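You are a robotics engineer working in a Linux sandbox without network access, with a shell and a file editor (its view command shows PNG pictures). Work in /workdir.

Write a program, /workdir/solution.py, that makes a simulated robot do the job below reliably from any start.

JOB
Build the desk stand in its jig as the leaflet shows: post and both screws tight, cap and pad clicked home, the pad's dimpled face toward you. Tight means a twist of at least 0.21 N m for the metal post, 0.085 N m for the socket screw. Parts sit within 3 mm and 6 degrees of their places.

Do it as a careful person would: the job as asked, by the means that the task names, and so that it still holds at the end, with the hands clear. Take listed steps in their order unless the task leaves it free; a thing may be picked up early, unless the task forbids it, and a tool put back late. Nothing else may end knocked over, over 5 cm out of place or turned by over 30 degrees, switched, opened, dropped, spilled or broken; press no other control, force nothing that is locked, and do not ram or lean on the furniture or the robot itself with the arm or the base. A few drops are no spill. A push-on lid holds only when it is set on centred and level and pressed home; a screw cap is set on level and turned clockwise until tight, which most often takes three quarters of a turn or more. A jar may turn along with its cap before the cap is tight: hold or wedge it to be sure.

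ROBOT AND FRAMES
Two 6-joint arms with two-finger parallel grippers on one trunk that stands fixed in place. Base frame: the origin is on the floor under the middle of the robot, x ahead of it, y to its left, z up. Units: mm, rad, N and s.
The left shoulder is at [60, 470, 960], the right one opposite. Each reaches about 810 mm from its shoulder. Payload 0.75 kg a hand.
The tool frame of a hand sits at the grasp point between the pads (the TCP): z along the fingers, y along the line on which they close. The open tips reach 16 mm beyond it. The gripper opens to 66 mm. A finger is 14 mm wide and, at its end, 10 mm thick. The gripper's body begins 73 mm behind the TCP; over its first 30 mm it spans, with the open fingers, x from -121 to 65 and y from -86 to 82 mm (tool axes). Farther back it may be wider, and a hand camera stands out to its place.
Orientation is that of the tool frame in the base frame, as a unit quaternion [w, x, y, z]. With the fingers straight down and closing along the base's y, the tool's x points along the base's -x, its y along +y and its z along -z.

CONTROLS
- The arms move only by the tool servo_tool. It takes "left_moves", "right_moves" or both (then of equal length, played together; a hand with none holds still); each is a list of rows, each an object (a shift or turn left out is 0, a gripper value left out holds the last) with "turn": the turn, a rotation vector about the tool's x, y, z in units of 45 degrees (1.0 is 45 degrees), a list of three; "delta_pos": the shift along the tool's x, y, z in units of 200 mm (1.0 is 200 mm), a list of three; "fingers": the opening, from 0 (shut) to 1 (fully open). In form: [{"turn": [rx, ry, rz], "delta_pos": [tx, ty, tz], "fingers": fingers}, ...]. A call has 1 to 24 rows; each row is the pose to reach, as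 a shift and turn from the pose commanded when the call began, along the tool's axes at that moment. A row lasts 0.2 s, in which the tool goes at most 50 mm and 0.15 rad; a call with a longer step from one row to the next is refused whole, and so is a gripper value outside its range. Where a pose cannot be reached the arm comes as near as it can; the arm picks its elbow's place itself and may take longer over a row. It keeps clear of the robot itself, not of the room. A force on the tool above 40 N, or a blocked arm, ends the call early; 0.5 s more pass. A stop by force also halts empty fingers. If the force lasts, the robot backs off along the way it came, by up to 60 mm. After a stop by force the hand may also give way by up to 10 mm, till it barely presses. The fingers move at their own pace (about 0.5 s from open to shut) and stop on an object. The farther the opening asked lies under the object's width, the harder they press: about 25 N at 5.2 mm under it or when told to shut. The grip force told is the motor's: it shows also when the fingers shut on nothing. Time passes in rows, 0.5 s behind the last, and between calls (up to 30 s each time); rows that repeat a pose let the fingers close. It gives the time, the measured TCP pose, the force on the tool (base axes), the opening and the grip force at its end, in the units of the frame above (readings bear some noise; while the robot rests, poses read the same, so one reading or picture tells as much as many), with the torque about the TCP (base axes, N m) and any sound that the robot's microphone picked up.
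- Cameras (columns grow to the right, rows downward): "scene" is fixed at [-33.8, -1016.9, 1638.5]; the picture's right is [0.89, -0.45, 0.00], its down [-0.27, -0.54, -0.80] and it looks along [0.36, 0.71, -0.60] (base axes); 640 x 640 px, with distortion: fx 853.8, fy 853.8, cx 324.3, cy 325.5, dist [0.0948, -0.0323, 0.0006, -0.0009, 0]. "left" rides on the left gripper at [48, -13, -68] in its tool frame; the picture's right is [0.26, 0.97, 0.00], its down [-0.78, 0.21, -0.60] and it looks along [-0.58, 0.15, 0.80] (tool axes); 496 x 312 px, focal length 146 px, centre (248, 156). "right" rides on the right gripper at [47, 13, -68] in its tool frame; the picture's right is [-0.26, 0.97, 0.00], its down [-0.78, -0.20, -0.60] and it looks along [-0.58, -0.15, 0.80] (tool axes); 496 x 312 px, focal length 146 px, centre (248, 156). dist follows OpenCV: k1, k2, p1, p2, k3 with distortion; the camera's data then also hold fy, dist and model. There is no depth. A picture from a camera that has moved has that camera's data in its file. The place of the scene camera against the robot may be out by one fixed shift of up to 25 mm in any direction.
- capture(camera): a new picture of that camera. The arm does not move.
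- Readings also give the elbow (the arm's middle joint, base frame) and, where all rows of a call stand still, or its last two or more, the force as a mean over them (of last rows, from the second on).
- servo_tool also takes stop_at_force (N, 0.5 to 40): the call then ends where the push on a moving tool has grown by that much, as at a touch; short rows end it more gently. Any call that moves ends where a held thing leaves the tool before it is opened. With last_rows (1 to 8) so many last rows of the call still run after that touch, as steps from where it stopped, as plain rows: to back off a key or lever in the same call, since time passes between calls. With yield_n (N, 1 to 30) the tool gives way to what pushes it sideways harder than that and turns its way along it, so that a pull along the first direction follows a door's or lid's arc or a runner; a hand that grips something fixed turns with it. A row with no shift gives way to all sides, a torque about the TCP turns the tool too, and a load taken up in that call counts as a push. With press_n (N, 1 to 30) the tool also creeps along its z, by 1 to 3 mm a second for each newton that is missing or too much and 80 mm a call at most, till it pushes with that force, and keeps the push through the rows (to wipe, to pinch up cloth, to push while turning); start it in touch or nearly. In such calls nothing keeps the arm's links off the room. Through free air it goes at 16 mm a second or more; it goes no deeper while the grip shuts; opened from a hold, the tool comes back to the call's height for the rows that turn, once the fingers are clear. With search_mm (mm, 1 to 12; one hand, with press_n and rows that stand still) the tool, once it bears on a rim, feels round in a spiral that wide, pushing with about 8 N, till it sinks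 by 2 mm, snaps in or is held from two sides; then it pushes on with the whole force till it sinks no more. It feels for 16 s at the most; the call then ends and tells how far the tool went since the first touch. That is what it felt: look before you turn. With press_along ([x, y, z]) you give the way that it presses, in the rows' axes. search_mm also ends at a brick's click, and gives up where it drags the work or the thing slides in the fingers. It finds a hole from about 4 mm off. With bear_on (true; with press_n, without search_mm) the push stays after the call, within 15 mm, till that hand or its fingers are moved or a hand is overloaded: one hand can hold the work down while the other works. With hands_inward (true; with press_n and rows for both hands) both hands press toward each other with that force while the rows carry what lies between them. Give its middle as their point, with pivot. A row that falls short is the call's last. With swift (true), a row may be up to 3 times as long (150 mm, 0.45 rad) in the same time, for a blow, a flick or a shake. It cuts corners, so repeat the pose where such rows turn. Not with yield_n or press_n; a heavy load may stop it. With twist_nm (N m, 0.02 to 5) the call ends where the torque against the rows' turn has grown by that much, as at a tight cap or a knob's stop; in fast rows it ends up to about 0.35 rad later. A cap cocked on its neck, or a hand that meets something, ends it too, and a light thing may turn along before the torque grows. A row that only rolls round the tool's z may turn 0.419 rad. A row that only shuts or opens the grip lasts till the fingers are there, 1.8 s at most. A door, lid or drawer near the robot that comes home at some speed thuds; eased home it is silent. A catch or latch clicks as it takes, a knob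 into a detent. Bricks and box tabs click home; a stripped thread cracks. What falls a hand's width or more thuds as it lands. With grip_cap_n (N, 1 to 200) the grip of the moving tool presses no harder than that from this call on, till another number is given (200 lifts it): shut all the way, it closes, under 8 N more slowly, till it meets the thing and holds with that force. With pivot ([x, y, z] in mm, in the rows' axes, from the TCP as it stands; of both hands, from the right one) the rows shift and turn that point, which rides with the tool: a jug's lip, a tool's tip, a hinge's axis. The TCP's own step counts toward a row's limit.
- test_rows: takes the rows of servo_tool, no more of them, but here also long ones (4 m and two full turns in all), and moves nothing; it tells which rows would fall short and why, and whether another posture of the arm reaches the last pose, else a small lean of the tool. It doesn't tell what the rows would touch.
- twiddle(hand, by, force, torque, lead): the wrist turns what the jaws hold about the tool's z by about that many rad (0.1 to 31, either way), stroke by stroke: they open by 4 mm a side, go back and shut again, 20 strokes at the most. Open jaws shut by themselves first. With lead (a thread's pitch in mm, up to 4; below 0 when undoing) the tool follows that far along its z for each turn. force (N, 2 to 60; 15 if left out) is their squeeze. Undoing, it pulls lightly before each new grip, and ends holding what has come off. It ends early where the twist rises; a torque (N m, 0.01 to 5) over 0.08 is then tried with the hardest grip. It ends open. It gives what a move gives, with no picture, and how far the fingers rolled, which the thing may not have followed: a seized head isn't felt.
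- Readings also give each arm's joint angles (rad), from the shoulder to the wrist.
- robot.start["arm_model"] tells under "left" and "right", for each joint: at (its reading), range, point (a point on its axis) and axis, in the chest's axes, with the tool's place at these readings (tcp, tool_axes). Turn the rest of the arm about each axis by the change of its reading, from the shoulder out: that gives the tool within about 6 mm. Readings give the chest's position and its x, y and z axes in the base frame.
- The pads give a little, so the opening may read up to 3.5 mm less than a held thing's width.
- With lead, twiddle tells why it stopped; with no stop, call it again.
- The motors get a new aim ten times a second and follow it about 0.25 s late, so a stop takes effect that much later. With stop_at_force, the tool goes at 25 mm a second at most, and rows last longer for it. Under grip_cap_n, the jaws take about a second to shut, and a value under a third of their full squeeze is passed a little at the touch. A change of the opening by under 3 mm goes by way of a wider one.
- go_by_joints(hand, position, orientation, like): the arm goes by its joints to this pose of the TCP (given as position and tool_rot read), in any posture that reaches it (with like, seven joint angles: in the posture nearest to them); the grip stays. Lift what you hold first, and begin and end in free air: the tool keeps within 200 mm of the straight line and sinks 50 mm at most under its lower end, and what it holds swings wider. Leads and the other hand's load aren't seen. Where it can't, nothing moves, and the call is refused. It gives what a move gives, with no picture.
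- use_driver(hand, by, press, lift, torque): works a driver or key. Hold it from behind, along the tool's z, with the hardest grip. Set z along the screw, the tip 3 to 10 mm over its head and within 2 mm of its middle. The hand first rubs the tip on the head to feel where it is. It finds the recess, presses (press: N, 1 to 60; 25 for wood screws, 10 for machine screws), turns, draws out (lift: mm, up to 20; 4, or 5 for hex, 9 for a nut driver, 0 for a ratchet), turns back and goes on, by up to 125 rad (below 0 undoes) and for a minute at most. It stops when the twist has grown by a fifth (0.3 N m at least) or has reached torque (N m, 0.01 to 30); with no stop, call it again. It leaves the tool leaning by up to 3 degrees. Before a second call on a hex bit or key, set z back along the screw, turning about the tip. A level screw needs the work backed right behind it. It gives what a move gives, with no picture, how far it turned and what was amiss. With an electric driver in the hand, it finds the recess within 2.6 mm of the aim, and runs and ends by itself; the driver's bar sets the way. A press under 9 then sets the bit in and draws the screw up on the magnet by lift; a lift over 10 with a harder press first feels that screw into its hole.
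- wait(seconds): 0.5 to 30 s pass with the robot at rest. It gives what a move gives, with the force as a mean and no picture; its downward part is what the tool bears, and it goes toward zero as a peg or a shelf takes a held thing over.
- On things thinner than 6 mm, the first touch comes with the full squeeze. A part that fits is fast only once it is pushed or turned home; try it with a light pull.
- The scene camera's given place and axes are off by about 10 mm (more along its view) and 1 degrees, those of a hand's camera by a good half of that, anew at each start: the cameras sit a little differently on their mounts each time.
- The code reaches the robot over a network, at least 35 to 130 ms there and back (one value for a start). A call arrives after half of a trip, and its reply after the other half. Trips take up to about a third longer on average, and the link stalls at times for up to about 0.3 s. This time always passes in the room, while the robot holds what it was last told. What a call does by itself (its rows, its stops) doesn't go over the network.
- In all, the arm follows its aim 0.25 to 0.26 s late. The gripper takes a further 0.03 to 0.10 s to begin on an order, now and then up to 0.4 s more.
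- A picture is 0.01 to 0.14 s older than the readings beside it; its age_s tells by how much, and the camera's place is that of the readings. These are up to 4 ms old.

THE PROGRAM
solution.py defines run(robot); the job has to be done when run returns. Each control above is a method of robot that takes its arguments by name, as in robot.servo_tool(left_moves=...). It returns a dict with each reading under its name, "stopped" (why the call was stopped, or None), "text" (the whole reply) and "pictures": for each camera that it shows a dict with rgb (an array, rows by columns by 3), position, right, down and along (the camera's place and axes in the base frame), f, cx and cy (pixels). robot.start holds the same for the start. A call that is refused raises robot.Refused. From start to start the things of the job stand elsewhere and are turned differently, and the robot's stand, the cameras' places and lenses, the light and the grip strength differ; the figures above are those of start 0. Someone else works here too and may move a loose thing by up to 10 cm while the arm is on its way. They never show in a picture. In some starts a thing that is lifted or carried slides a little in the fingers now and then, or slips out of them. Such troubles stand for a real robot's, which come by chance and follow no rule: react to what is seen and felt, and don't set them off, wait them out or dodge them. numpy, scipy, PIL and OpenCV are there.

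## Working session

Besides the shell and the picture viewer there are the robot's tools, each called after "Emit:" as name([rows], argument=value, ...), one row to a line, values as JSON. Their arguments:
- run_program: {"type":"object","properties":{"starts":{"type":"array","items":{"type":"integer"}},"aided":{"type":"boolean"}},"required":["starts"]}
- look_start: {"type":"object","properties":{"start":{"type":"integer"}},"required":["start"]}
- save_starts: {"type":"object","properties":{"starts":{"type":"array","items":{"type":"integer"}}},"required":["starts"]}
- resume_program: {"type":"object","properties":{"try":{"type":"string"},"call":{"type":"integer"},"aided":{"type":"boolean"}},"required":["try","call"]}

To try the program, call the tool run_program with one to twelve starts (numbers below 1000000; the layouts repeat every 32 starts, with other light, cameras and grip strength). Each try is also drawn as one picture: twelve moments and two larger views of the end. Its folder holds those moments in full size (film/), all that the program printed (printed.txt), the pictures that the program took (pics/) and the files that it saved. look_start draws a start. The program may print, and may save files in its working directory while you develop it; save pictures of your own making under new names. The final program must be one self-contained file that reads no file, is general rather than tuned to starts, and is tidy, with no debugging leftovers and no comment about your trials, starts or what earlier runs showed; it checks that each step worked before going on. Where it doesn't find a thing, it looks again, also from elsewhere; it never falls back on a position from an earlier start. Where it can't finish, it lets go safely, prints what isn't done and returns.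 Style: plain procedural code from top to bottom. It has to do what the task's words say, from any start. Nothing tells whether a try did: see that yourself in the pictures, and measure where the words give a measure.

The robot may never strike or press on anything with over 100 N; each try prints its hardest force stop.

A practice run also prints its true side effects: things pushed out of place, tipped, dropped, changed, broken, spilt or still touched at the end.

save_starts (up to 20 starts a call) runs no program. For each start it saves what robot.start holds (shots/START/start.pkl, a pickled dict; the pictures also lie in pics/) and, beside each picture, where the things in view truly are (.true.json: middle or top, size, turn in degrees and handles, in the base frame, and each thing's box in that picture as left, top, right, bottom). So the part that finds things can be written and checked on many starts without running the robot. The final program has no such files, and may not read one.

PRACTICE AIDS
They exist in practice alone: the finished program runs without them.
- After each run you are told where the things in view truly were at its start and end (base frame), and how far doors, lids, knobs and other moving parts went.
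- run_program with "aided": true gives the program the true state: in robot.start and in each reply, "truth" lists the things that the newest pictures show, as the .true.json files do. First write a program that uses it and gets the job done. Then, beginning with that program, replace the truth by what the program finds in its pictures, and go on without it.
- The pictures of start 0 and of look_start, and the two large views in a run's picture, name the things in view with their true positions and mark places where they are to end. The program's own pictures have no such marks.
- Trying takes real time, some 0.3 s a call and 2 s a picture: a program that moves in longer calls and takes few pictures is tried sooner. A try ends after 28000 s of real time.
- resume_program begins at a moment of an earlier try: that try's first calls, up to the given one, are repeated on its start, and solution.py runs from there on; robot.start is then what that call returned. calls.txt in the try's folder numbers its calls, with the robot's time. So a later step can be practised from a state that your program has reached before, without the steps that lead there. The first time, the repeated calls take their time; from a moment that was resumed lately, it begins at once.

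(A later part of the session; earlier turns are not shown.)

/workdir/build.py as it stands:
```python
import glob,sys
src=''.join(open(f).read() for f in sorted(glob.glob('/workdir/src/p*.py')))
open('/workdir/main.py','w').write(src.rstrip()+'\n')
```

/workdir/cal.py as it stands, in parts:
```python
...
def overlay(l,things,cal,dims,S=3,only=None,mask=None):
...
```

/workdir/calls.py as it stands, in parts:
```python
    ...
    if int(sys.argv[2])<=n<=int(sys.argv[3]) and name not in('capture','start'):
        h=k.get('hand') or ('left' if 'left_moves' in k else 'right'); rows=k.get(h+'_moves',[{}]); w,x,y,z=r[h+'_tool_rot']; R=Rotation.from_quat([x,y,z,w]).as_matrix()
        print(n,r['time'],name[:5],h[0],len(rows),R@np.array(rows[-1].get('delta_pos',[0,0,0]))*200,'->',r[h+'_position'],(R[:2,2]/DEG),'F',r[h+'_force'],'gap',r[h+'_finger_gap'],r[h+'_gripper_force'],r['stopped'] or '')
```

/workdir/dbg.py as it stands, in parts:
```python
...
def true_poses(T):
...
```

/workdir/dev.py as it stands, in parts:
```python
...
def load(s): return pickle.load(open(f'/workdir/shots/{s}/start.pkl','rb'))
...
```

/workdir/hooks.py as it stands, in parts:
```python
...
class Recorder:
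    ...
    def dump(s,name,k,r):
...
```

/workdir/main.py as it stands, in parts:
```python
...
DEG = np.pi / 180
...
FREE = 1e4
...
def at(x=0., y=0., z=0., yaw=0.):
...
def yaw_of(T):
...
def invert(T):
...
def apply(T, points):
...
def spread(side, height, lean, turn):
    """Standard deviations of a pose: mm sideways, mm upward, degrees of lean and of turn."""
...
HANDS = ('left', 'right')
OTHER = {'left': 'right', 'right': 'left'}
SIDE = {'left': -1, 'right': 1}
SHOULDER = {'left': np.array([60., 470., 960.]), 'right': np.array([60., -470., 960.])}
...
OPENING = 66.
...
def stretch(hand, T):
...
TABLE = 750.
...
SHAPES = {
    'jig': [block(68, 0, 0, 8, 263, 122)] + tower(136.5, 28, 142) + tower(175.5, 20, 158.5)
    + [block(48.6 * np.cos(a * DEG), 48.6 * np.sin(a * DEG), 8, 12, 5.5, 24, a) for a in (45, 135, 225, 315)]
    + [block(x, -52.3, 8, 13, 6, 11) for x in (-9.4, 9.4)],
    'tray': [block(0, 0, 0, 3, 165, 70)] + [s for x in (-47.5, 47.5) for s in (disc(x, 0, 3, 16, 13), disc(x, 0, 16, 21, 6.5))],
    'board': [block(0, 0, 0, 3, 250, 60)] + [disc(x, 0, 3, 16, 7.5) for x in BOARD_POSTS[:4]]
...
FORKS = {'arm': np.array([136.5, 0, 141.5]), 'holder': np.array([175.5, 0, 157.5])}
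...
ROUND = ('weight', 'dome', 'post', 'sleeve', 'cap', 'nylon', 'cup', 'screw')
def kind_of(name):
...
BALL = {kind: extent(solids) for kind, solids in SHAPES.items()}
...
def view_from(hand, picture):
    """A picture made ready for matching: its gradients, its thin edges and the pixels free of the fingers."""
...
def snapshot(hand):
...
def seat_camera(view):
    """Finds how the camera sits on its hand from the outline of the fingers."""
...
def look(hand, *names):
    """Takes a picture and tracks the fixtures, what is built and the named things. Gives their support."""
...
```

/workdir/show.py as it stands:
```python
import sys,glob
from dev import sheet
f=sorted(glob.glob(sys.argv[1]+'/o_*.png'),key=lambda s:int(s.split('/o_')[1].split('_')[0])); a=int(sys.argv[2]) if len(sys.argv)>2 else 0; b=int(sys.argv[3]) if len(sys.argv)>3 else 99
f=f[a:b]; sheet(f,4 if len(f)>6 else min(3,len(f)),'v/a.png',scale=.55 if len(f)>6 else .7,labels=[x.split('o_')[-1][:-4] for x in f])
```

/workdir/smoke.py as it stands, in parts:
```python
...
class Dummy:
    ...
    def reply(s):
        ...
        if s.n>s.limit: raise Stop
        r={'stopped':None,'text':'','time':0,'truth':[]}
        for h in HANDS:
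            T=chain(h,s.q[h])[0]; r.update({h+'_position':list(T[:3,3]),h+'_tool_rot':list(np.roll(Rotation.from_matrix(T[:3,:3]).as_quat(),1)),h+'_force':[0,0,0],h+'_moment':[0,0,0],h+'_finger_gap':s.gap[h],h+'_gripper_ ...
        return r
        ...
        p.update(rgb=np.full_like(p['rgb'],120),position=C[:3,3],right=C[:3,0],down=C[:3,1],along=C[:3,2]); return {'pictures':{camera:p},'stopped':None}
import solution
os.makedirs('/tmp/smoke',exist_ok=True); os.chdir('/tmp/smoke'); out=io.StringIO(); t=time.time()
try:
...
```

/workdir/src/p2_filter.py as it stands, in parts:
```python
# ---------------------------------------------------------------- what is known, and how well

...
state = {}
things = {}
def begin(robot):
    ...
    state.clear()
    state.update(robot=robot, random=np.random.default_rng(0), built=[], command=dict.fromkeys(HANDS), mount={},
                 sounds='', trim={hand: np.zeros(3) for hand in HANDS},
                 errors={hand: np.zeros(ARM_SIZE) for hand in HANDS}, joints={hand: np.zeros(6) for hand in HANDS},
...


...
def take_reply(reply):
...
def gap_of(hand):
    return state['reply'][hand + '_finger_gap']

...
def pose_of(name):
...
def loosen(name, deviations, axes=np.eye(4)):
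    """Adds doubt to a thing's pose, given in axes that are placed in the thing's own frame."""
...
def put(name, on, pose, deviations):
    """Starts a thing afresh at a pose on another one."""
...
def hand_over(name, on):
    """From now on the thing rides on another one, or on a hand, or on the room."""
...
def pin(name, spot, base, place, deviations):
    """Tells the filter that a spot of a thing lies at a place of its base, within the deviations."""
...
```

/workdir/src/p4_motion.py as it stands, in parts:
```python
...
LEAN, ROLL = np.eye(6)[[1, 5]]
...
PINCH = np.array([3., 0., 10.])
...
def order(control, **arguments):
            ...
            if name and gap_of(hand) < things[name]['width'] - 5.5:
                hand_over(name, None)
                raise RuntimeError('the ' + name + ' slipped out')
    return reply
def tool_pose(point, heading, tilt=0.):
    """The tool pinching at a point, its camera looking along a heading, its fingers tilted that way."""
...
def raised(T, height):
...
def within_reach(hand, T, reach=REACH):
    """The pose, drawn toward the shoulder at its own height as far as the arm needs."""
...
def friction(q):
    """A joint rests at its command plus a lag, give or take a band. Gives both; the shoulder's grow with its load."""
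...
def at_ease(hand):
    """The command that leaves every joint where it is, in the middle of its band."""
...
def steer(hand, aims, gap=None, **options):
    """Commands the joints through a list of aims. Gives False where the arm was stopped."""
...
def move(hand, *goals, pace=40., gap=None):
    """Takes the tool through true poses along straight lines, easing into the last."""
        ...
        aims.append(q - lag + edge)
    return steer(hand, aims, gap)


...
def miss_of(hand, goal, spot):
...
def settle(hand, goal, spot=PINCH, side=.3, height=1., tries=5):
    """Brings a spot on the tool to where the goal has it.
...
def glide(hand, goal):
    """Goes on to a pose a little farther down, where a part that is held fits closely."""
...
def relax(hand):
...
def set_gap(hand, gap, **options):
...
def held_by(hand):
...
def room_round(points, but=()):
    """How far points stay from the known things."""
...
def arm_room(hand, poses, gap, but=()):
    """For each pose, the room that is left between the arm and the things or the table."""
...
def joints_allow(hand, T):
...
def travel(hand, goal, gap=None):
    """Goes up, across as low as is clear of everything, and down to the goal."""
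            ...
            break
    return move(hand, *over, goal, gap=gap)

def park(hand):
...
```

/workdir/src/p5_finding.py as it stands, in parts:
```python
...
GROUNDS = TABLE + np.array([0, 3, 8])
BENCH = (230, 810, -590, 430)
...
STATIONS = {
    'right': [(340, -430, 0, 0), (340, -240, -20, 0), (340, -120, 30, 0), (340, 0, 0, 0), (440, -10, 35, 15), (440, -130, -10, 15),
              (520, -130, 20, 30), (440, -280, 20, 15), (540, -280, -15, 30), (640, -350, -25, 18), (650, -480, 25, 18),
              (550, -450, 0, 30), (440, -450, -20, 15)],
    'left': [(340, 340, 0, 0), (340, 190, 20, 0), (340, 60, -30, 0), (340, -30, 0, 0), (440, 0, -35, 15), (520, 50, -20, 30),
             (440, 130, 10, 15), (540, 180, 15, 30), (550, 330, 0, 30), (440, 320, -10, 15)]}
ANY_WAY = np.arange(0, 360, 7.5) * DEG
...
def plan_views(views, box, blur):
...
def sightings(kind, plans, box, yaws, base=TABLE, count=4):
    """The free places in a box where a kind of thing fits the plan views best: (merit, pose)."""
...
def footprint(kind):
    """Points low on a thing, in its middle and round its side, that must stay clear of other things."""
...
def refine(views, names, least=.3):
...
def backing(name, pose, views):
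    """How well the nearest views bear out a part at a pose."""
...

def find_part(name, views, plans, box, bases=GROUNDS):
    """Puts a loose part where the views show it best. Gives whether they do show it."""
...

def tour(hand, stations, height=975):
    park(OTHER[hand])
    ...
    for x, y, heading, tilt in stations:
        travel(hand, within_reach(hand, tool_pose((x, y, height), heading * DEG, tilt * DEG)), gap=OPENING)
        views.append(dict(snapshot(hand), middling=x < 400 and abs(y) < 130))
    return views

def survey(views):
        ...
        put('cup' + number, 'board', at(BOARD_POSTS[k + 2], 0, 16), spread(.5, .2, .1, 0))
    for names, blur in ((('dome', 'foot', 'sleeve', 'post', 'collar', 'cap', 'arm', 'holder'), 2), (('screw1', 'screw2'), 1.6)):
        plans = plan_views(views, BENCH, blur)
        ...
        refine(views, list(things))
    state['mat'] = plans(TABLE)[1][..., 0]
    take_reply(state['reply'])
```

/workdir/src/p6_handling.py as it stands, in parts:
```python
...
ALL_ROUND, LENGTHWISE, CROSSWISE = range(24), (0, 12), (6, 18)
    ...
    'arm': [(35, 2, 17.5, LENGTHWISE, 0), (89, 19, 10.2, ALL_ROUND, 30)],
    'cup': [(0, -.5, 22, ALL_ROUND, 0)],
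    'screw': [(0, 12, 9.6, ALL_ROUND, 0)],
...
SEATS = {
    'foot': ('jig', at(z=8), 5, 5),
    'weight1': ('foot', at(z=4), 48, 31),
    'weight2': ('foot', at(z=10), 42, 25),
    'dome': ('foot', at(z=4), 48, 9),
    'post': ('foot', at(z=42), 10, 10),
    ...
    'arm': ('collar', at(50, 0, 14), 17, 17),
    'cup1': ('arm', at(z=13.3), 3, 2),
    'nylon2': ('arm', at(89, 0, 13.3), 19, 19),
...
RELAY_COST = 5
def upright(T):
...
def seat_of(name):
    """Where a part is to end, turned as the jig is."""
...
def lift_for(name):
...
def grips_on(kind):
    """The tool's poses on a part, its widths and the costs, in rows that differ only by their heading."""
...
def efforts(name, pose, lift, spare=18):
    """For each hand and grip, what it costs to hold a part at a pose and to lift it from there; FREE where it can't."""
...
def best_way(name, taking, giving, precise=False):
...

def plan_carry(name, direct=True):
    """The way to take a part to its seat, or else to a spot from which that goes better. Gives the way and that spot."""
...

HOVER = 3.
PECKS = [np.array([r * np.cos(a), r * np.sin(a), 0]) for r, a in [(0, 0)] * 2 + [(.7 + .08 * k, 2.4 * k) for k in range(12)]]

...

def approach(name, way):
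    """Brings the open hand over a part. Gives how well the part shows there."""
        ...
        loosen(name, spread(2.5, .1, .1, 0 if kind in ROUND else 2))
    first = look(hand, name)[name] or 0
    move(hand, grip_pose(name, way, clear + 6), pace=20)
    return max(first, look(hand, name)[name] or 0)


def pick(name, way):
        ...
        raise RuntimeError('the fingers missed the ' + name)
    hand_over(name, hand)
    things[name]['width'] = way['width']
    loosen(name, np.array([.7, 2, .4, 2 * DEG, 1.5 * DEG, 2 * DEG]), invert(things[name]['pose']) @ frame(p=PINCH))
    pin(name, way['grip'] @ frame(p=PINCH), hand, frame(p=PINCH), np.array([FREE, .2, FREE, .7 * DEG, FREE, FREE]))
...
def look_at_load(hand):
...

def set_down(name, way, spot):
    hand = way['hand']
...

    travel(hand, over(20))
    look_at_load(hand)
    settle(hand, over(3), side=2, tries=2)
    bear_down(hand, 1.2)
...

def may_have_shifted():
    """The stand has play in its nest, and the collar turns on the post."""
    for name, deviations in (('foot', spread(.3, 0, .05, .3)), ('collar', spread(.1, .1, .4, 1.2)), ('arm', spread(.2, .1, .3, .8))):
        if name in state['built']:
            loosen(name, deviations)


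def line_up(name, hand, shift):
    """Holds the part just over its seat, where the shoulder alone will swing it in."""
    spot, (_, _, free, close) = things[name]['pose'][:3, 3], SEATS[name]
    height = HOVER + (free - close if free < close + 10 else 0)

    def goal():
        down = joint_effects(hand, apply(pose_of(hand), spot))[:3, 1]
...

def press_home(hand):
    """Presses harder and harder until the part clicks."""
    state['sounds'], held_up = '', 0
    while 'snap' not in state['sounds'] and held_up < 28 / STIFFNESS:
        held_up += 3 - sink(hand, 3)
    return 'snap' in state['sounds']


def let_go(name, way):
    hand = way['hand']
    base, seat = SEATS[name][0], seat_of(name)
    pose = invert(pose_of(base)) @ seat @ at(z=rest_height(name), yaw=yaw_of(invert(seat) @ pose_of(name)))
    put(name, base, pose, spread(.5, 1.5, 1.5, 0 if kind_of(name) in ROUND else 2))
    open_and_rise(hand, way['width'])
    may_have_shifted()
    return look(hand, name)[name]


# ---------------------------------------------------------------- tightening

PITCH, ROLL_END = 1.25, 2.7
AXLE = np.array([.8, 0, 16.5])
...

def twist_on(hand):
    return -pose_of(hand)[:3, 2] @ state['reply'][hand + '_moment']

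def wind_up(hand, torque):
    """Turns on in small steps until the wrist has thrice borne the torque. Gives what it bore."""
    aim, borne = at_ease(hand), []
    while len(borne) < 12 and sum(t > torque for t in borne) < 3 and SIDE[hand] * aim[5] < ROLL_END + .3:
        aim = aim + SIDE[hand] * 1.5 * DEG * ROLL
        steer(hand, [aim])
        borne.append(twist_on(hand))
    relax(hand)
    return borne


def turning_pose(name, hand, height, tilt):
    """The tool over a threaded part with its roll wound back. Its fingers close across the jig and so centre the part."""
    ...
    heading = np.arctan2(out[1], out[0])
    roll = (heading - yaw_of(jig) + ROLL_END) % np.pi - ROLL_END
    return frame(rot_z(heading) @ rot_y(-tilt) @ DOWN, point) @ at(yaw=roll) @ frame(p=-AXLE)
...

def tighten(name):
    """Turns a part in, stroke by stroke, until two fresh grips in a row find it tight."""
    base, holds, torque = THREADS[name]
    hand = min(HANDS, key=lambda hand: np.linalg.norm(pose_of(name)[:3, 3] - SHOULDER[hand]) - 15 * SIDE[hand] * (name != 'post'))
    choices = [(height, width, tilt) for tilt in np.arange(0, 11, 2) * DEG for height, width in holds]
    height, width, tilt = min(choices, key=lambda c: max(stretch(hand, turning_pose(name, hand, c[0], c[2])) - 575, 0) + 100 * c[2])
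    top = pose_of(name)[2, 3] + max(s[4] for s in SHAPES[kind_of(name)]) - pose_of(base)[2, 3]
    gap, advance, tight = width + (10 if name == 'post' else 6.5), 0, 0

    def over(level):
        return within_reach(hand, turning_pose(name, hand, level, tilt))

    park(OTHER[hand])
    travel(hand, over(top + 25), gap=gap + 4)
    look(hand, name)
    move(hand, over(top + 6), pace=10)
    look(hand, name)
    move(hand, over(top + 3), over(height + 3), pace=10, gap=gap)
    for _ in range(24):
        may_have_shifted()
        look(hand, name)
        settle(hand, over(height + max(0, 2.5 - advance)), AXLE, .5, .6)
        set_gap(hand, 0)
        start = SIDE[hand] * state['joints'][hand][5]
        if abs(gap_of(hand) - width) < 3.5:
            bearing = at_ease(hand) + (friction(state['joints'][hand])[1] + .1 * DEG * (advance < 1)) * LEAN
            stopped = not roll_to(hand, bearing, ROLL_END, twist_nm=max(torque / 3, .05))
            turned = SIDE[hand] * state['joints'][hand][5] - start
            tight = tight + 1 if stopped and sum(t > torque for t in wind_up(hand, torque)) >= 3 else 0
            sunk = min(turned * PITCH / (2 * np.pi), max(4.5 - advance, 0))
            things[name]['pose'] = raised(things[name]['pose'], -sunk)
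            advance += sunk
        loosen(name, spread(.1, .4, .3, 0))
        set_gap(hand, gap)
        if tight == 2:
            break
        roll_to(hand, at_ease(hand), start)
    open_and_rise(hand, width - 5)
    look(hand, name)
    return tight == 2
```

```bash
cd /workdir
python - <<'E'
def sub(f,a,b,n=1):
    s=open(f).read(); assert a in s,(f,a); open(f,'w').write(s.replace(a,b,n))
def cut(f,a,b,new):
    s=open(f).read(); i=s.index(a); j=s.index(b,i) if b else len(s); open(f,'w').write(s[:i]+new+s[j:])
h='src/p6_handling.py'
sub(h,"'cup': [(0, -.5, 22, ALL_ROUND, 0)]","'cup': [(0, .6, 22, ALL_ROUND, 0)]")
sub(h,"at(z=13.3), 3, 2),","at(z=13.3), 4.4, 4.4),",2)
cut(h,"def may_have_shifted():","def line_up",'''def may_have_shifted():
    """The stand has play in its nest, the collar turns on the post, and the arm and the holder swing in their forks."""
    for name, deviations in (('foot', spread(.3, 0, .05, .3)), ('collar', spread(.1, .1, .4, 1.2))):
        if name in state['built']:
            loosen(name, deviations)
    for name in FORKS:
        if name in state['built']:
            base, place = SEATS[name][:2]
            loosen(name, spread(.3, .15, .3, .8), invert(things[name]['pose']) @ at(*FORKS[name]))
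            pin(name, at(z=7), base, place @ at(z=7, yaw=yaw_of(invert(pose_of(base)) @ pose_of(name))), spread(.6, FREE, FREE, FREE))


''')
cut(h,"def let_go(name, way):","# ------",'''def let_go(name, way):
    """Opens the hand and looks at the part. Gives whether it lies on its seat."""
    hand, seat = way['hand'], seat_of(name)
    base = 'jig' if name in FORKS else SEATS[name][0]
    pose = invert(pose_of(base)) @ seat @ at(z=rest_height(name), yaw=yaw_of(invert(seat) @ pose_of(name)))
    put(name, base, pose, spread(.6, .4 if 'cup' in name else 1.2, 1.5, 0 if kind_of(name) in ROUND else 2))
    open_and_rise(hand, way['width'])
    may_have_shifted()
    return (look(hand, name)[name] or 0) > .3 and np.hypot(*above_seat(name)[:2]) < 2.5


''')
cut(h,"PITCH, ROLL_END =","def twist_on",'''PITCH, ROLL_END = 1.25, 2.35
AXLE = np.array([.8, 0, 16.5])
# What a threaded part bears on and how far over that it ends, where the fingertips may turn it (height and width),
# the least turning that it needs, and the torque that the wrist reads when it is tight.
THREADS = {'post': ('foot', 37, ((100, 32), (80, 32), (60, 32)), 0, .29),
           'screw1': ('cup1', -6.6, ((7.2, 9.6),), 45, .066),
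           'screw2': ('cup2', -6.6, ((7.2, 9.6),), 45, .066)}


''')
cut(h,"def wind_up(hand, torque):","def turning_pose",'''def wind_up(hand, torque):
    """Turns on in small steps. Gives whether the wrist came to bear the torque."""
    aim, borne = at_ease(hand), [0, 0, 0, 0]
    while len(borne) < 12 and np.mean(borne[-4:]) < torque:
        aim = aim + SIDE[hand] * 4.5 * DEG * ROLL
        steer(hand, [aim])
        borne.append(twist_on(hand))
    relax(hand)
    return np.mean(borne[-4:]) >= torque


''')
sub(h,"roll = (heading - yaw_of(jig) + ROLL_END) % np.pi - ROLL_END","roll = (heading - yaw_of(jig) + 2.8) % np.pi - 2.8")
cut(h,"def tighten(name):",None,'''def tighten(name):
    """Turns a part in, stroke by stroke, until three fresh grips in a row find it tight."""
    base, end, holds, least, torque = THREADS[name]
    hand = min(HANDS, key=lambda hand: np.linalg.norm(pose_of(name)[:3, 3] - SHOULDER[hand]) - 15 * SIDE[hand] * (name != 'post'))
    choices = [(height, width, tilt) for tilt in np.arange(0, 11, 2) * DEG for height, width in holds]
    height, width, tilt = min(choices, key=lambda c: max(stretch(hand, turning_pose(name, hand, c[0], c[2])) - 575, 0) + 100 * c[2])
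    top = pose_of(name)[2, 3] + max(s[4] for s in SHAPES[kind_of(name)]) - pose_of(base)[2, 3]
    gap, turned, tight = width + (10 if name == 'post' else 6.5), 0, 0

    def over(level):
        return within_reach(hand, turning_pose(name, hand, level, tilt))

    def to_go():
        return max(pose_of(name)[2, 3] - pose_of(base)[2, 3] - end, 0)

    park(OTHER[hand])
    travel(hand, over(top + 25), gap=gap + 4)
    look(hand, name)
    move(hand, over(top + 6), pace=10)
    look(hand, name)
    move(hand, over(top + 3), over(height + 3), pace=10, gap=gap)
    for _ in range(28):
        may_have_shifted()
        look(hand, name)
        settle(hand, over(height + .5 * to_go()), AXLE, .5, .6)
        set_gap(hand, 0)
        start = SIDE[hand] * state['joints'][hand][5]
        if abs(gap_of(hand) - width) < 3.5:
            bearing = at_ease(hand) + (friction(state['joints'][hand])[1] + .1 * DEG * (turned < 5)) * LEAN
            stopped = not roll_to(hand, bearing, ROLL_END, twist_nm=.12)
            tight = tight + 1 if (stopped or turned >= least > 0) and wind_up(hand, torque) else 0
            stroke = SIDE[hand] * state['joints'][hand][5] - start
            things[name]['pose'] = raised(things[name]['pose'], -min(.9 * stroke * PITCH / (2 * np.pi), to_go()))
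            turned += stroke
        loosen(name, spread(.1, .3, .3, 0))
        set_gap(hand, gap)
        if tight == 3:
            break
        roll_to(hand, at_ease(hand), start)
    move(hand, within_reach(hand, raised(pose_of(hand), top - height + 25)), pace=12)
    if tight < 3:
        raise RuntimeError('the ' + name + ' did not come tight')
    for part, on, place in [('collar', 'post', SEATS['collar'][1])] * (name == 'screw1') + [(name, base, at(z=end))]:
        loosen(part, spread(0, 1, 2, 0))
        pin(part, np.eye(4), on, place @ at(yaw=yaw_of(invert(pose_of(on)) @ pose_of(part))), spread(FREE, .3, .5, FREE))
    look(hand, name)


''')
cut(h,"def plan_carry(name, direct=True):","# ------",'''def plan_carry(name, relay=True, aside=False):
    """The way to take a part to its seat, or else to a spot from which that goes better. Gives the way and that spot."""
    kind = kind_of(name)
    taking = efforts(name, upright(pose_of(name)), lift_for(name))
    lowest = SEATS[name][3] - 5 if kind == 'nylon' else 2
    giving = 0 * taking if aside else efforts(name, raised(seat_of(name), lowest), SEATS[name][2] + 10 - lowest, 6)
    best, best_spot = best_way(name, taking, giving + FREE * aside, True), None
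    wanted = best['cost'] > (RELAY_COST + 5 if relay and kind not in ('nylon', 'cup', 'screw') else FREE / 2)
    for spot in free_spots(name) if wanted and kind not in ('pad', 'nylon') else ():
        for yaw in [0] if kind in ROUND else np.arange(0, 360, 45) * DEG:
            pose = spot @ at(yaw=yaw) @ at(*-BALL[kind][0][:2])
            there = efforts(name, pose, lift_for(name))
            way = best_way(name, taking, there)
            way['cost'] = way['cost'] / 2 + RELAY_COST + best_way(name, there, giving, True)['cost']
            if way['cost'] < best['cost']:
                best, best_spot = way, pose
    if best['cost'] >= FREE / 2:
        raise RuntimeError('no grip reaches the ' + name)
    return best, best_spot


''')
sub(h,"""    hand_over(name, hand)
    things[name]['width'] = way['width']
""","""    state['origin'] = dict(way, turn=0), upright(pose_of(name))
    hand_over(name, hand)
    things[name]['width'] = way['width']
""")
sub(h,"""    travel(hand, over(20))
    look_at_load(hand)
    settle(hand, over(3), side=2, tries=2)""","""    travel(hand, within_reach(hand, over(lift_for(name))))
    look_at_load(hand)
    move(hand, over(8), pace=10)
    settle(hand, over(3), side=2, tries=2)""")
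sub(h,"""    first = look(hand, name)[name] or 0
""","""    first = look(hand, name)[name] or 0
    if first < SURE and things[name]['on'] is None:
        loosen(name, spread(6, .1, .1, 0 if kind in ROUND else 10))
        first = look(hand, name)[name] or 0
""")
sub(h,"HOVER = 3.\n","HOVER, SURE = 3., .36\n")

f='src/p5_finding.py'
cut(f,"def find_part(","def tour(",'''def likely_poses(name, views, plans, box):
    """Where the views show a loose part, from the best place on."""
    kind = kind_of(name)
    things.pop(name, None)
    counts = (10, 3, 5) if kind == 'screw' else (4,)
    found = [best for base, count in zip(GROUNDS, counts)
             for best in sightings(kind, plans, box, [0] if kind in ROUND else ANY_WAY, base, count)]
    return sorted(((merit + 1.5 * backing(name, pose, views), pose) for merit, pose in found), key=lambda best: -best[0])


def put_loose(name, pose):
    put(name, None, pose, spread(3, .1, .1, 0 if kind_of(name) in ROUND else 6))


''')
sub(f,"""        travel(hand, within_reach(hand, tool_pose((x, y, height), heading * DEG, tilt * DEG)), gap=OPENING)
        views.append(dict(snapshot(hand), middling=x < 400 and abs(y) < 130))
""","""        T = within_reach(hand, tool_pose((x, y, height), heading * DEG, tilt * DEG))
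        if joints_allow(hand, T) and arm_room(hand, [T], OPENING)[0] > 8:
            travel(hand, T, gap=OPENING)
            views.append(dict(snapshot(hand), middling=x < 400 and abs(y) < 130))
""")
cut(f,"    for names, blur in (((","    state['mat']",'''    plans = plan_views(views, BENCH, 2)
    for name in ('dome', 'foot', 'sleeve', 'post', 'collar', 'cap', 'arm', 'holder'):
        for merit, pose in likely_poses(name, views, plans, BENCH)[:1]:
            put_loose(name, pose)
    refine(views, list(things))
    plans = plan_views(views, BENCH, 1.6)
    screws = likely_poses('screw1', views, plans, BENCH)
''')
sub(f,"""    take_reply(state['reply'])
""","""    take_reply(state['reply'])
    return [pose for merit, pose in screws]
""")
m='src/p4_motion.py'
sub(m,"""    return steer(hand, aims, gap)
""","""    if not steer(hand, aims, gap):
        raise RuntimeError('the ' + hand + ' arm was stopped')
""")
sub(m,"    return move(hand, *over, goal, gap=gap)","    move(hand, *over, goal, gap=gap)")
sub(m,"""                hand_over(name, None)
                raise""","""                state['lost'][name] = pose_of(name)[:3, 3]
                del things[name]
                raise""")
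sub('src/p2_filter.py',"sounds='', trim","sounds='', lost={}, trim")
open('src/p7_job.py','w').write('''# ---------------------------------------------------------------- the job

def seen_close(name, pose):
    """Looks closely at a place where a part seems to be. Keeps it there only if it is."""
    put_loose(name, pose)
    way = best_way(name, efforts(name, pose, 25), np.zeros((len(HANDS), *grips_on(kind_of(name))[2].shape)), True)
    if way['cost'] >= FREE / 2 or approach(name, way) < SURE:
        del things[name]
    return name in things


def find_again(name):
    """Looks for a part round where it last was, then over the whole bench."""
    things.pop(name, None)
    x, y, _ = middle = state['lost'].pop(name, (450, -80, TABLE))
    hand = min(HANDS, key=lambda hand: np.linalg.norm(middle - SHOULDER[hand]))
    out = np.arctan2(y - SHOULDER[hand][1], x - SHOULDER[hand][0])
    ring = [(x - 90 * np.cos(a), y - 90 * np.sin(a), a / DEG, 10) for a in out + np.array([-80, -30, 30, 80]) * DEG]
    near = (max(x - 140, BENCH[0]), x + 140, y - 140, y + 140)
    whole = [(hand, [(x + 25, y - 30, heading + 25, tilt) for x, y, heading, tilt in STATIONS[hand]]) for hand in HANDS]
    views = []
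    for box, rounds in ((near, [(hand, ring)]), (BENCH, whole)):
        for hand, stations in rounds:
            views += tour(hand, stations, 965 if box is near else 990)
        poses = likely_poses(name, views, plan_views(views, box, 1.8), box) if views else []
        take_reply(state['reply'])
        if any(seen_close(name, pose) for merit, pose in poses[:4]):
            return
    raise RuntimeError('the ' + name + ' is not to be seen')


def take(name, aside=False):
    """Gets a part into a hand that can fit it, by way of a free spot where that is needed, or only sets it aside."""
    for attempt in range(6):
        if name not in things:
            find_again(name)
        way, spot = plan_carry(name, attempt < 2, aside)
        if approach(name, way) < SURE:
            state['lost'][name] = pose_of(name)[:3, 3]
            del things[name]
            continue
        pick(name, way)
        if spot is not None:
            set_down(name, way, spot)
        if spot is None or aside:
            return way
    raise RuntimeError('the ' + name + ' could not be taken')


def fit(name):
    if name not in state['built']:
        way = take(name)
        hand, kind = way['hand'], kind_of(name)
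        for _ in range(2):
            bring(name, way)
            if enter(name, hand) and (kind in ('nylon', 'cup', 'screw') or (press_home if kind in ('cap', 'pad') else lower)(name, hand)):
                break
        else:
            raise RuntimeError('the ' + name + ' did not go home')
        if not let_go(name, way):
            hand_over(name, None)
            raise RuntimeError('the ' + name + ' is not on its seat')
        state['built'].append(name)
    if name in THREADS:
        tighten(name)


def back_off():
    """Puts a held part back where it was, and lifts the hands clear."""
    for hand in HANDS:
        if held_by(hand):
            set_down(held_by(hand), *state['origin'])
        elif arm_room(hand, [pose_of(hand)], gap_of(hand))[0] < 15:
            open_and_rise(hand, gap_of(hand) - 8)


def persist(step, *arguments):
    """Does a step, and starts it anew after a trouble."""
    for attempt in range(4):
        try:
            if attempt:
                back_off()
            return step(*arguments)
        except (RuntimeError, state['robot'].Refused) as trouble:
            print('Trouble:', trouble)
    raise RuntimeError('gave up')


def find_all():
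    places = iter(survey([view for hand in HANDS for view in tour(hand, STATIONS[hand])])[:7])
    for name in ('screw1', 'screw2'):
        any(seen_close(name, pose) for pose in places if room_round(apply(pose, footprint('screw'))).min() > -2)


def clear_jig():
    for name in ('screw1', 'screw2'):
        if name not in things:
            find_again(name)
        x, y, _ = apply(invert(pose_of('jig')), pose_of(name)[:3, 3])
        if np.hypot(x, y) < 68 or (0 < x < 125 and abs(y) < 30):
            take(name, aside=True)


def build(names):
    for name in names:
        persist(fit, name)
        state['done'].append(name)


def run(robot):
    begin(robot)
    for hand in HANDS:
        seat_camera(view_from(hand, robot.start['pictures'][hand]))
    try:
        persist(find_all)
        persist(clear_jig)
        build(SEATS)
    except RuntimeError:
        print('Not done:', ', '.join(name for name in SEATS if name not in state['done']))
    back_off()
    for hand in HANDS:
        park(hand)
''')
sub('src/p2_filter.py',"built=[],","built=[], done=[],")
sub(h,"def press_home(hand):","def press_home(name, hand):")
sub(h,"""    state['sounds'], held_up = '', 0
""","""    state['sounds'], held_up = '', 0
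    if above_seat(name)[2] > 9:
        glide(hand, over_seat(name, 6))
""")
E
cat > tracer.py <<'E'
"""dev only: tracing and checkpoints"""
import os,pickle,cv2,numpy as np,main as M,hooks,dbg,sys,time
from main import *
np.set_printoptions(suppress=True,precision=2,linewidth=220)
VERB={'out':False}
LOG={}
def n(): return state['robot'].n
def log(*a,end='\n'):
    if 'f' not in LOG: LOG['f']=open('trace.txt','w')
    print(*a,end=end,file=LOG['f'],flush=True)
    if VERB['out']: print(*a,end=end)
def note(*a): log(f"[{n()}]",*a)
def say(*a): print(f"[{n()}]",*a,flush=True); note('##',*a) if not VERB['out'] else None
def f1(v): return '('+' '.join('%.1f'%x for x in v)+')'
last={}
def where(hand):
    x=held_by(hand)
    return f1(above_seat(x)) if x in SEATS and SEATS[x][0] in state['built']+['jig'] and np.linalg.norm(above_seat(x)[:2])<20 else ''
def true(name):
    c=[(P,t) for k,P,t in dbg.true_poses(state['robot'].truth or []) if k==kind_of(name)]
    if not c or name not in things: return ''
    E=pose_of(name); P,t=min(c,key=lambda c:np.linalg.norm(c[0][:3,3]-E[:3,3]))
    return 'est%s err%s tilt %d%s'%(E[:3,3].round().astype(int),f1(E[:3,3]-P[:3,3]),t,'' if kind_of(name) in ROUND else ' yaw %.0f/%.0f'%(yaw_of(E)/DEG,yaw_of(P)/DEG))
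def wrap_fn(name):
    def deco(f):
        g=getattr(M,name); setattr(M,name,lambda *a,**k: f(g,*a,**k))
    return deco
@wrap_fn('snapshot')
def _(g,hand):
    last['view']=g(hand); return last['view']
@wrap_fn('look')
def _(g,hand,*names,**k):
    s=g(hand,*names,**k)
    t=' '.join(f"{a}:{b:.2f}" for a,b in s.items() if b is not None and (a in names or b<.25))
    x=held_by(hand)
    if x: T=things[x]['pose']; t+=f" in{f1(T[:3,3])} lean{f1(pose_of(x)[:2,2]/DEG)} {where(hand)}"
    if not VERB['out']: note('  look',hand[0],t)
    return s
@wrap_fn('order')
def _(g,control,**k):
    try: r=g(control,**k)
    except BaseException as e:
        note('order',control,repr(e)[:150],state['reply'].get('heard')); raise
    if r['stopped'] or r.get('heard'):
        h=k.get('hand') or ('left' if 'left_moves' in k else 'right')
        note(control,(r['stopped'] or '')[:70],r.get('heard') or '','F',r[h+'_force'],'gap',r[h+'_finger_gap'],where(h))
    return r
@wrap_fn('settle')
def _(g,hand,goal,spot=PINCH,*a,**k):
    n0=n(); r=g(hand,goal,spot,*a,**k)
    if not VERB['out']: note('  settle',(n()-n0)//3,f1(-miss_of(hand,goal,spot)),'trim',f1(state['trim'][hand]),'stretch %.0f'%stretch(hand,goal))
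    return r
@wrap_fn('sink')
def _(g,hand,d):
    r=g(hand,d); log('s%.0f:%.1f'%(d,r),end=' '); return r
@wrap_fn('wiggle')
def _(g,hand,a):
    w=where(hand); r=g(hand,a); note(w,'wiggle %.1f: %.1f'%(a/DEG,r),where(hand)); return r
@wrap_fn('line_up')
def _(g,name,hand,shift):
    w=where(hand); g(name,hand,shift); note(w,'lined',where(hand))
@wrap_fn('glide')
def _(g,hand,*a):
    g(hand,*a); note('glide',where(hand))
@wrap_fn('twist_on')
def _(g,*a):
    r=g(*a); log('%.2f'%r,end=' '); return r
def tru(*keys): return [(t['name'][:3],[int(c) for c in t['centre']],t['tilt'],int(t['yaw'])) for t in state['robot'].truth or [] if t['name'][:5] in keys and t['centre'][2]>800]
@wrap_fn('roll_to')
def _(g,hand,aim,roll,**k):
    q=state['joints'][hand][5]; z=pose_of(hand)[2,3]; F=state['reply'][hand+'_gripper_force']; r=g(hand,aim,roll,**k)
    if k: note('stroke %.2f gap %.1f F %.0f dz %.1f z %.1f'%(state['joints'][hand][5]-q,gap_of(hand),F,pose_of(hand)[2,3]-z,z-16.5),tru('socke','arm c','metal'))
    return r
@wrap_fn('plan_carry')
def _(g,name,*a):
    way,spot=g(name,*a); state['width']=way['width']
    note('PLAN',name,way['hand'],'cost %.1f'%way['cost'],'tilt',round(np.arccos(-way['grip'][2,2])/DEG),'w',way['width'],'' if spot is None else 'relay %s'%spot[:2,3].round()); return way,spot
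@wrap_fn('approach')
def _(g,name,way):
    r=g(name,way); note('approach',name,'%.2f'%r,true(name)); return r
for fn in ('pick','bring','set_down','let_go','tighten','enter','lower','press_home','find_again'):
    def f(g,name,*a,fn=fn):
        r=g(name,*a); h=[x for x in HANDS if held_by(x)]
        note(fn,name,'' if r is None else r,(where(h[0])+' gap %.1f'%gap_of(h[0])) if h else '',true(name))
        if fn in('bring','let_go','set_down'): shot(fn+'_'+name)
        if fn=='bring': state['way']=a[0]; save(name+'_hover')
        return r
    wrap_fn(fn)(f)
@wrap_fn('persist')
def _(g,step,*a):
    r=g(step,*a); save(a[0] if a else step.__name__); return r
def save(tag):
    pickle.dump(({k:v for k,v in state.items() if k!='robot'},dict(things),n()),open(f'ck_{tag}.pkl','wb')); note('CK',tag)
def restore(robot,path):
    s,t,k=pickle.load(open(path,'rb')); state.clear(); state.update(lost={},done=[]); state.update(s); things.clear(); things.update(t)
    state['robot']=hooks.Recorder(robot,k) if not isinstance(robot,hooks.Replay) else robot
def shot(tag,crop=(130,0,370,190)):
    if 'view' in last and not os.environ.get('NOSHOT'): cv2.imwrite(f'o_{n():04d}_{tag}.jpg',dbg.overlay(last['view'],crop=crop,S=3)[...,::-1])
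_print=print
def _p(*a,**k): note('!!',*a); _print(f'[{n()}]',*a,**k)
M.print=_p
E
sed -i "s/o_\*.png/o_*.jpg/" show.py
cat > solution.py <<'E'
import sys,os; os.environ['OPENBLAS_NUM_THREADS']='1'; sys.path.insert(0,'/workdir')
import main as M, hooks, pickle
import tracer as tr
from main import *
def run(robot):
    tr.restore(robot,'/workdir/runs/034_start0/ck_screw1.pkl')
    hand_over('arm','jig')
    M.build(['holder','cup2','screw2','pad'])
E
python build.py; python smoke.py 100 400; tail -5 /tmp/smoke/trace.txt
```

```text
[1270] Trouble: the holder is not to be seen
 15 s
[1268]   look r jig:0.00 foot:0.00 dome:0.00 sleeve:0.00 holder:0.00
[1270]   look r jig:0.00 foot:0.00 dome:0.00 sleeve:0.00 holder:0.00
[1270] approach holder 0.00 
[1270] !! Trouble: the holder is not to be seen
[1271] order servo_tool Stop() None
```

```bash
cd /workdir; python - <<'E'
s=open('smoke.py').read()
s=s.replace("import solution\n","os.environ['NOSHOT']='1'\nif len(sys.argv)<4: M.track=lambda *a,**k:{'support':.6}\nimport solution\n").replace("r={'stopped':None,'text':'','time':0,'truth':[]}","r={'stopped':None,'text':'','time':0,'truth':[],'heard':'snap'}").replace("'_moment':[0,0,0]","'_moment':[0,0,.4]")
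open('smoke.py','w').write(s)
E
python smoke.py 700 400; grep -v "  \|servo\|wait\|go_by" /tmp/smoke/trace.txt | tail -12 | cut -c1-150
```

```text
 5 s
[1476] stroke 3.20 gap 9.6 F 25 dz 0.0 z 930.3 []
[1488] stroke 3.20 gap 9.6 F 25 dz 0.0 z 930.3 []
[1500] stroke 3.20 gap 9.6 F 25 dz 0.0 z 930.3 []
[1505] CK screw2
[1505] PLAN pad right cost 1.0 tilt 0 w 8 
[1510] approach pad 0.60 
[1522] CK pad_hover
[1526] (0.1 -0.0 27.0) lined (0.1 0.0 22.0)
s2:2.0 [1532] enter pad True (-0.2 -0.1 13.0) gap 8.0 
[1534] glide (-0.1 0.1 5.8)
[1534] press_home pad True (-0.1 0.1 5.8) gap 8.0 
[1537] CK pad
```

Emit:
resume_program(try="034_start0", call=1169, aided=true)

```text
start 0: the program ran to its end; ended at 2662 s after 712 calls; force stops 0; side effects: none; picture: runs/037_start0/film.png
truly, at the start (base frame, mm): foot plate middle [363.0, 71.0, 776.0], turned 0.0 degrees; steel weight middle [525.0, 226.0, 769.0], turned -91.0 degrees; steel weight middle [522.0, 131.0, 769.0], turned -91.0 degrees; base dome middle [404.0, 213.0, 766.0], turned 24.0 degrees; grip sleeve middle [627.0, 192.0, 790.0], turned 33.0 degrees; arm collar middle [376.0, -308.0, 765.0], turned -114.0 degrees; swivel arm middle [553.0, -270.0, 766.0], turned 162.0 degrees; pad holder middle [461.0, -293.0, 766.0], turned 103.0 degrees; nylon washer middle [558.0, 54.0, 767.0], turned -90.0 degrees; brass cup washer middle [558.0, -32.0, 769.0], turned -90.0 degrees; nylon washer middle [558.0, 11.0, 767.0], turned -90.0 degrees; brass cup washer middle [558.0, -75.0, 769.0], turned -90.0 degrees; metal post middle [445.0, 314.0, 805.0], turned 137.0 degrees; post cap middle [432.0, -410.0, 757.0], turned -170.0 degrees; sample charging pad middle [585.0, -443.0, 820.0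], turned -91.0 degrees; socket screw middle [596.0, 127.0, 759.0], turned -139.0 degrees
truly, at the end (base frame, mm): foot plate middle [409.0, -44.0, 784.0], turned -90.0 degrees; base dome middle [416.0, -44.0, 778.0], turned -141.0 degrees; grip sleeve middle [415.0, -44.0, 835.0], turned 8.0 degrees; arm collar middle [416.0, -64.0, 892.0], turned -88.0 degrees; swivel arm middle [416.0, -137.0, 908.0], turned -91.0 degrees; pad holder middle [415.0, -199.0, 924.0], turned -90.0 degrees; nylon washer middle [417.0, -93.0, 890.0], turned -85.0 degrees; brass cup washer middle [417.0, -94.0, 908.0], turned 107.0 degrees; brass cup washer middle [415.0, -182.0, 925.0], turned 114.0 degrees; metal post middle [415.0, -44.0, 850.0], turned 97.0 degrees; post cap middle [415.0, -44.0, 906.0], turned -111.0 degrees; sample charging pad middle [415.0, -215.0, 981.0], turned -90.0 degrees; socket screw middle [415.0, -182.0, 925.0], turned 137.0 degrees; socket screw middle [417.0, -94.0, 908.0], turned 123.0 degrees; blue test lead middle [426.0, 470.0, 752.0]; purple test lead middle [426.0, 558.0, 752.0]
```

```bash
cd /workdir; grep -v "^\[[0-9]*\]   " runs/037_start0/trace.txt | cut -c1-230; python show.py runs/037_start0
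```

```text
[1169] PLAN holder right cost 3.0 tilt 24 w 17.5 
[1173] approach holder 0.54 est[ 464 -311  750] err(-0.9 -1.2 0.0) tilt 0 yaw 102/103
[1193] pick holder   gap 17.1 est[ 464 -311  776] err(-0.2 -1.3 -0.8) tilt 0 yaw 102/102
[1198] bring holder  (1.5 1.2 26.1) gap 17.1 est[ 416 -183  936] err(0.4 -0.4 -0.1) tilt 1 yaw -88/-88
[1198] CK holder_hover
[1237] (1.5 1.2 26.1) lined (1.2 0.9 21.7)
s6:5.5 s2:2.6 [1241] enter holder True (0.8 0.6 13.4) gap 17.2 est[ 415 -184  923] err(-0.2 -2.1 1.0) tilt 1 yaw -88/-88
s2:2.7 s2:0.3 s2:3.5 s2:2.5 s2:0.1 s2:0.0 s2:0.0 [1256]   look r holder:0.61 in(-36.0 -0.0 14.8) lean(1.4 1.0) (1.0 1.6 4.0)
[1259] (1.0 1.6 4.0) wiggle 1.5: -0.2 (1.2 0.9 4.0)
s2:-0.0 s2:-0.0 [1264]   look r holder:0.63 in(-36.0 0.0 14.8) lean(1.7 1.7) (1.4 1.4 3.3)
[1267] (1.4 1.4 3.3) wiggle 3.0: -0.7 (1.2 0.7 3.8)
s2:0.0 s2:0.2 [1272]   look r holder:0.65 in(-36.0 0.1 14.8) lean(2.0 2.3) (1.3 1.1 3.1)
[1275] (1.3 1.1 3.1) wiggle 4.5: -0.5 (1.0 0.6 3.5)
s2:-0.1 s2:0.2 [1280]   look r holder:0.65 in(-36.0 0.1 14.8) lean(2.7 3.1) (1.1 1.1 2.7)
[1280] lower holder False (1.1 1.1 2.7) gap 17.2 est[ 417 -183  912] err(-0.3 -1.6 1.4) tilt 4 yaw -84/-84
[1284] bring holder  (1.4 2.0 26.1) gap 17.2 est[ 417 -182  936] err(-0.1 -0.7 0.7) tilt 0 yaw -91/-91
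[1284] CK holder_hover
[1326] (1.4 2.0 26.1) lined (0.0 1.5 19.4)
s3:2.4 s2:1.9 s2:0.2 [1333]   look r holder:0.66 in(-36.2 0.2 14.9) lean(0.4 0.0) (0.6 2.8 14.4)
[1357] (0.6 2.8 14.4) lined (0.5 1.2 19.5)
s4:3.8 s2:2.5 [1361] enter holder True (0.1 -0.1 12.9) gap 17.2 est[ 415 -184  922] err(0.3 -1.8 0.2) tilt 1 yaw -90/-90
s2:2.7 s2:0.9 s2:2.9 s2:0.9 s2:2.9 s2:1.0 s2:2.0 s2:0.1 s2:0.1 [1379] lower holder True (0.5 0.6 -1.0) gap 17.2 est[ 416 -183  908] err(-0.3 -2.2 0.4) tilt 2 yaw -90/-90
[1382] let_go holder True  est[ 415 -184  909] err(0.3 -1.6 1.4) tilt 0 yaw -90/-90
[1382] CK holder
[1382] PLAN cup2 right cost 4.8 tilt 24 w 22 
[1387] approach cup2 0.72 est[559 -75 766] err(1.7 -1.4 0.2) tilt 0
[1398] pick cup2   gap 21.2 est[561 -75 794] err(1.7 -1.7 0.6) tilt 0
[1403] bring cup2  (-0.4 2.3 11.8) gap 21.2 est[ 415 -181  934] err(0.5 -1.1 -1.0) tilt 1
[1403] CK cup2_hover
[1442] (-0.4 2.3 11.8) lined (0.2 1.2 6.2)
s3:3.3 s2:0.6 s2:2.5 [1448] enter cup2 True (0.6 0.8 -0.2) gap 21.2 est[ 416 -183  922] err(0.3 -1.8 -1.1) tilt 2
[1451] let_go cup2 True  est[ 416 -183  922] err(0.6 -1.2 -0.1) tilt 0
[1451] CK cup2
[1451] PLAN screw2 left cost 8.0 tilt 24 w 9.6 relay [335.  45.]
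[1456] approach screw2 0.46 est[598 127 750] err(2.0 -0.2 -0.0) tilt 0
[1473] pick screw2   gap 9.1 est[596 127 774] err(1.7 -1.7 0.5) tilt 1
s2:2.6 s2:0.9 s2:0.0 [1491]   look l post:0.22 screw2:0.52
[1491] set_down screw2   est[333  44 750] err(0.5 -1.3 0.0) tilt 0
[1491] PLAN screw2 right cost 2.1 tilt 12 w 9.6 
[1496] approach screw2 0.66 est[335  44 750] err(2.1 -1.0 -0.0) tilt 0
[1516] pick screw2   gap 8.7 est[336  45 776] err(2.4 -0.1 -0.2) tilt 2
[1520] bring screw2  (0.4 0.3 14.8) gap 8.7 est[ 415 -183  937] err(1.4 -1.8 -0.8) tilt 3
[1520] CK screw2_hover
[1552] (0.4 0.3 14.8) lined (0.5 0.4 8.6)
s6:5.3 s2:2.6 s2:0.4 s2:2.5 [1560] enter screw2 True (1.3 -0.0 -2.2) gap 8.6 est[ 416 -184  920] err(1.2 -1.5 -0.7) tilt 1
[1563] let_go screw2 True  est[ 415 -184  921] err(0.1 -2.4 0.1) tilt 0
[1584] stroke 3.20 gap 8.6 F 25 dz -0.5 z 932.2 [('arm', [416, -64, 893], 0, -89), ('met', [415, -44, 850], 0, 97), ('soc', [415, -182, 930], 0, -10)]
[1594] stroke 3.20 gap 8.6 F 25 dz -0.7 z 931.9 [('arm', [416, -64, 892], 0, -89), ('met', [415, -44, 850], 0, 97), ('soc', [416, -182, 929], 0, 167)]
[1604] stroke 3.19 gap 8.7 F 25 dz -0.5 z 931.3 [('arm', [416, -64, 892], 0, -89), ('met', [415, -44, 850], 0, 97), ('soc', [415, -182, 929], 0, -15)]
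[1623] stroke 3.20 gap 8.5 F 25 dz -0.6 z 931.2 [('arm', [416, -64, 892], 0, -89), ('met', [415, -44, 850], 0, 97), ('soc', [416, -182, 928], 0, 165)]
[1633] stroke 3.19 gap 8.8 F 25 dz -0.6 z 930.9 [('arm', [415, -64, 892], 0, -89), ('met', [415, -44, 850], 0, 97), ('soc', [416, -182, 928], 0, -16)]
[1646] stroke 3.19 gap 9.0 F 26 dz -0.6 z 930.9 [('arm', [415, -64, 892], 1, -89), ('met', [415, -44, 850], 0, 97), ('soc', [416, -182, 927], 0, 163)]
[1656] stroke 3.19 gap 8.5 F 25 dz -0.4 z 930.4 [('arm', [416, -65, 892], 0, -89), ('met', [415, -44, 850], 0, 97), ('soc', [415, -182, 927], 0, -18)]
[1675] stroke 3.20 gap 8.8 F 25 dz -0.4 z 930.1 [('arm', [416, -64, 892], 1, -89), ('met', [415, -44, 850], 0, 97), ('soc', [416, -182, 926], 0, 161)]
[1688] stroke 3.20 gap 8.9 F 25 dz -0.6 z 929.8 [('arm', [415, -64, 892], 0, -89), ('met', [415, -44, 850], 0, 97), ('soc', [415, -182, 926], 0, -21)]
[1698] stroke 3.19 gap 8.9 F 25 dz -0.6 z 930.0 [('arm', [415, -64, 892], 1, -89), ('met', [415, -44, 850], 0, 97), ('soc', [416, -182, 925], 0, 159)]
[1708] stroke 3.19 gap 9.2 F 26 dz -0.6 z 929.5 [('arm', [415, -64, 892], 1, -89), ('met', [415, -44, 850], 0, 97), ('soc', [416, -182, 925], 1, -22)]
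[1718] stroke 3.18 gap 8.3 F 25 dz -0.5 z 929.4 [('arm', [416, -64, 893], 1, -89), ('met', [415, -44, 850], 0, 97), ('soc', [416, -181, 925], 1, -179)]
[1734] stroke 3.18 gap 8.9 F 25 dz -1.2 z 929.5 [('arm', [416, -63, 893], 2, -89), ('met', [415, -43, 851], 0, 97), ('soc', [416, -181, 925], 2, 155)]
[1750] stroke 3.20 gap 9.0 F 25 dz -1.3 z 929.4 [('arm', [416, -63, 893], 1, -89), ('met', [415, -44, 851], 0, 97), ('soc', [416, -181, 925], 1, 152)]
[1763] stroke 3.19 gap 9.0 F 25 dz -0.8 z 929.1 [('arm', [416, -64, 893], 1, -88), ('met', [415, -44, 850], 0, 97), ('soc', [416, -181, 925], 1, 148)]
[1776] stroke 3.19 gap 9.0 F 24 dz -0.8 z 929.1 [('arm', [416, -64, 892], 1, -88), ('met', [415, -44, 850], 0, 97), ('soc', [416, -182, 925], 1, 145)]
0.12 0.09 0.05 0.03 [1785]   look r screw2:0.65
[1791] stroke 3.18 gap 8.9 F 25 dz -0.8 z 929.0 [('arm', [416, -64, 892], 1, -88), ('met', [415, -44, 850], 0, 97), ('soc', [416, -181, 925], 1, 141)]
0.14 0.12 0.13 [1799]   look r screw2:0.67
[1805] stroke 3.18 gap 8.9 F 25 dz -0.7 z 929.2 [('arm', [417, -63, 893], 2, -88), ('met', [415, -43, 851], 0, 97), ('soc', [416, -181, 925], 2, 137)]
0.13 0.12 0.09 [1812]   look r screw2:0.47
[1812] tighten screw2   est[ 416 -184  915] err(0.8 -1.9 -0.8) tilt 0
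[1812] CK screw2
[1812] PLAN pad right cost 1.0 tilt 0 w 8 
[1817] approach pad 0.58 est[ 586 -447  759] err(1.2 -3.9 -0.1) tilt 0 yaw -91/-91
[1828] pick pad   gap 7.3 est[ 585 -448  803] err(0.9 -3.5 -2.0) tilt 0 yaw -91/-91
[1832] bring pad  (0.4 0.9 28.9) gap 7.3 est[ 416 -217  952] err(0.8 -0.7 -1.3) tilt 1 yaw -90/-89
[1832] CK pad_hover
[1850] (0.4 0.9 28.9) lined (0.8 1.2 20.5)
s4:4.8 s2:0.9 s2:0.5 [1856] enter pad True (1.9 0.4 14.3) gap 7.3 est[ 417 -217  937] err(0.4 -2.3 -1.8) tilt 1 yaw -90/-90
[1858] glide (0.4 -0.7 8.4)
s3:-0.4 s3:-0.2 s3:-0.2 s3:0.3 s3:2.4 s3:2.1 s3:4.4 s3:2.1 s3:2.2 [1877] go_by_joints  snap F [-1.2, -0.6, 6.1] gap 7.3 (1.4 -0.9 -4.3)
s3:0.7 [1878] press_home pad True (2.1 -0.6 -5.0) gap 7.3 est[ 417 -218  918] err(0.3 -3.2 -2.2) tilt 1 yaw -90/-90
[1881] let_go pad True  est[ 416 -218  923] err(0.9 -2.6 3.7) tilt 0 yaw -90/-90
[1881] CK pad
```

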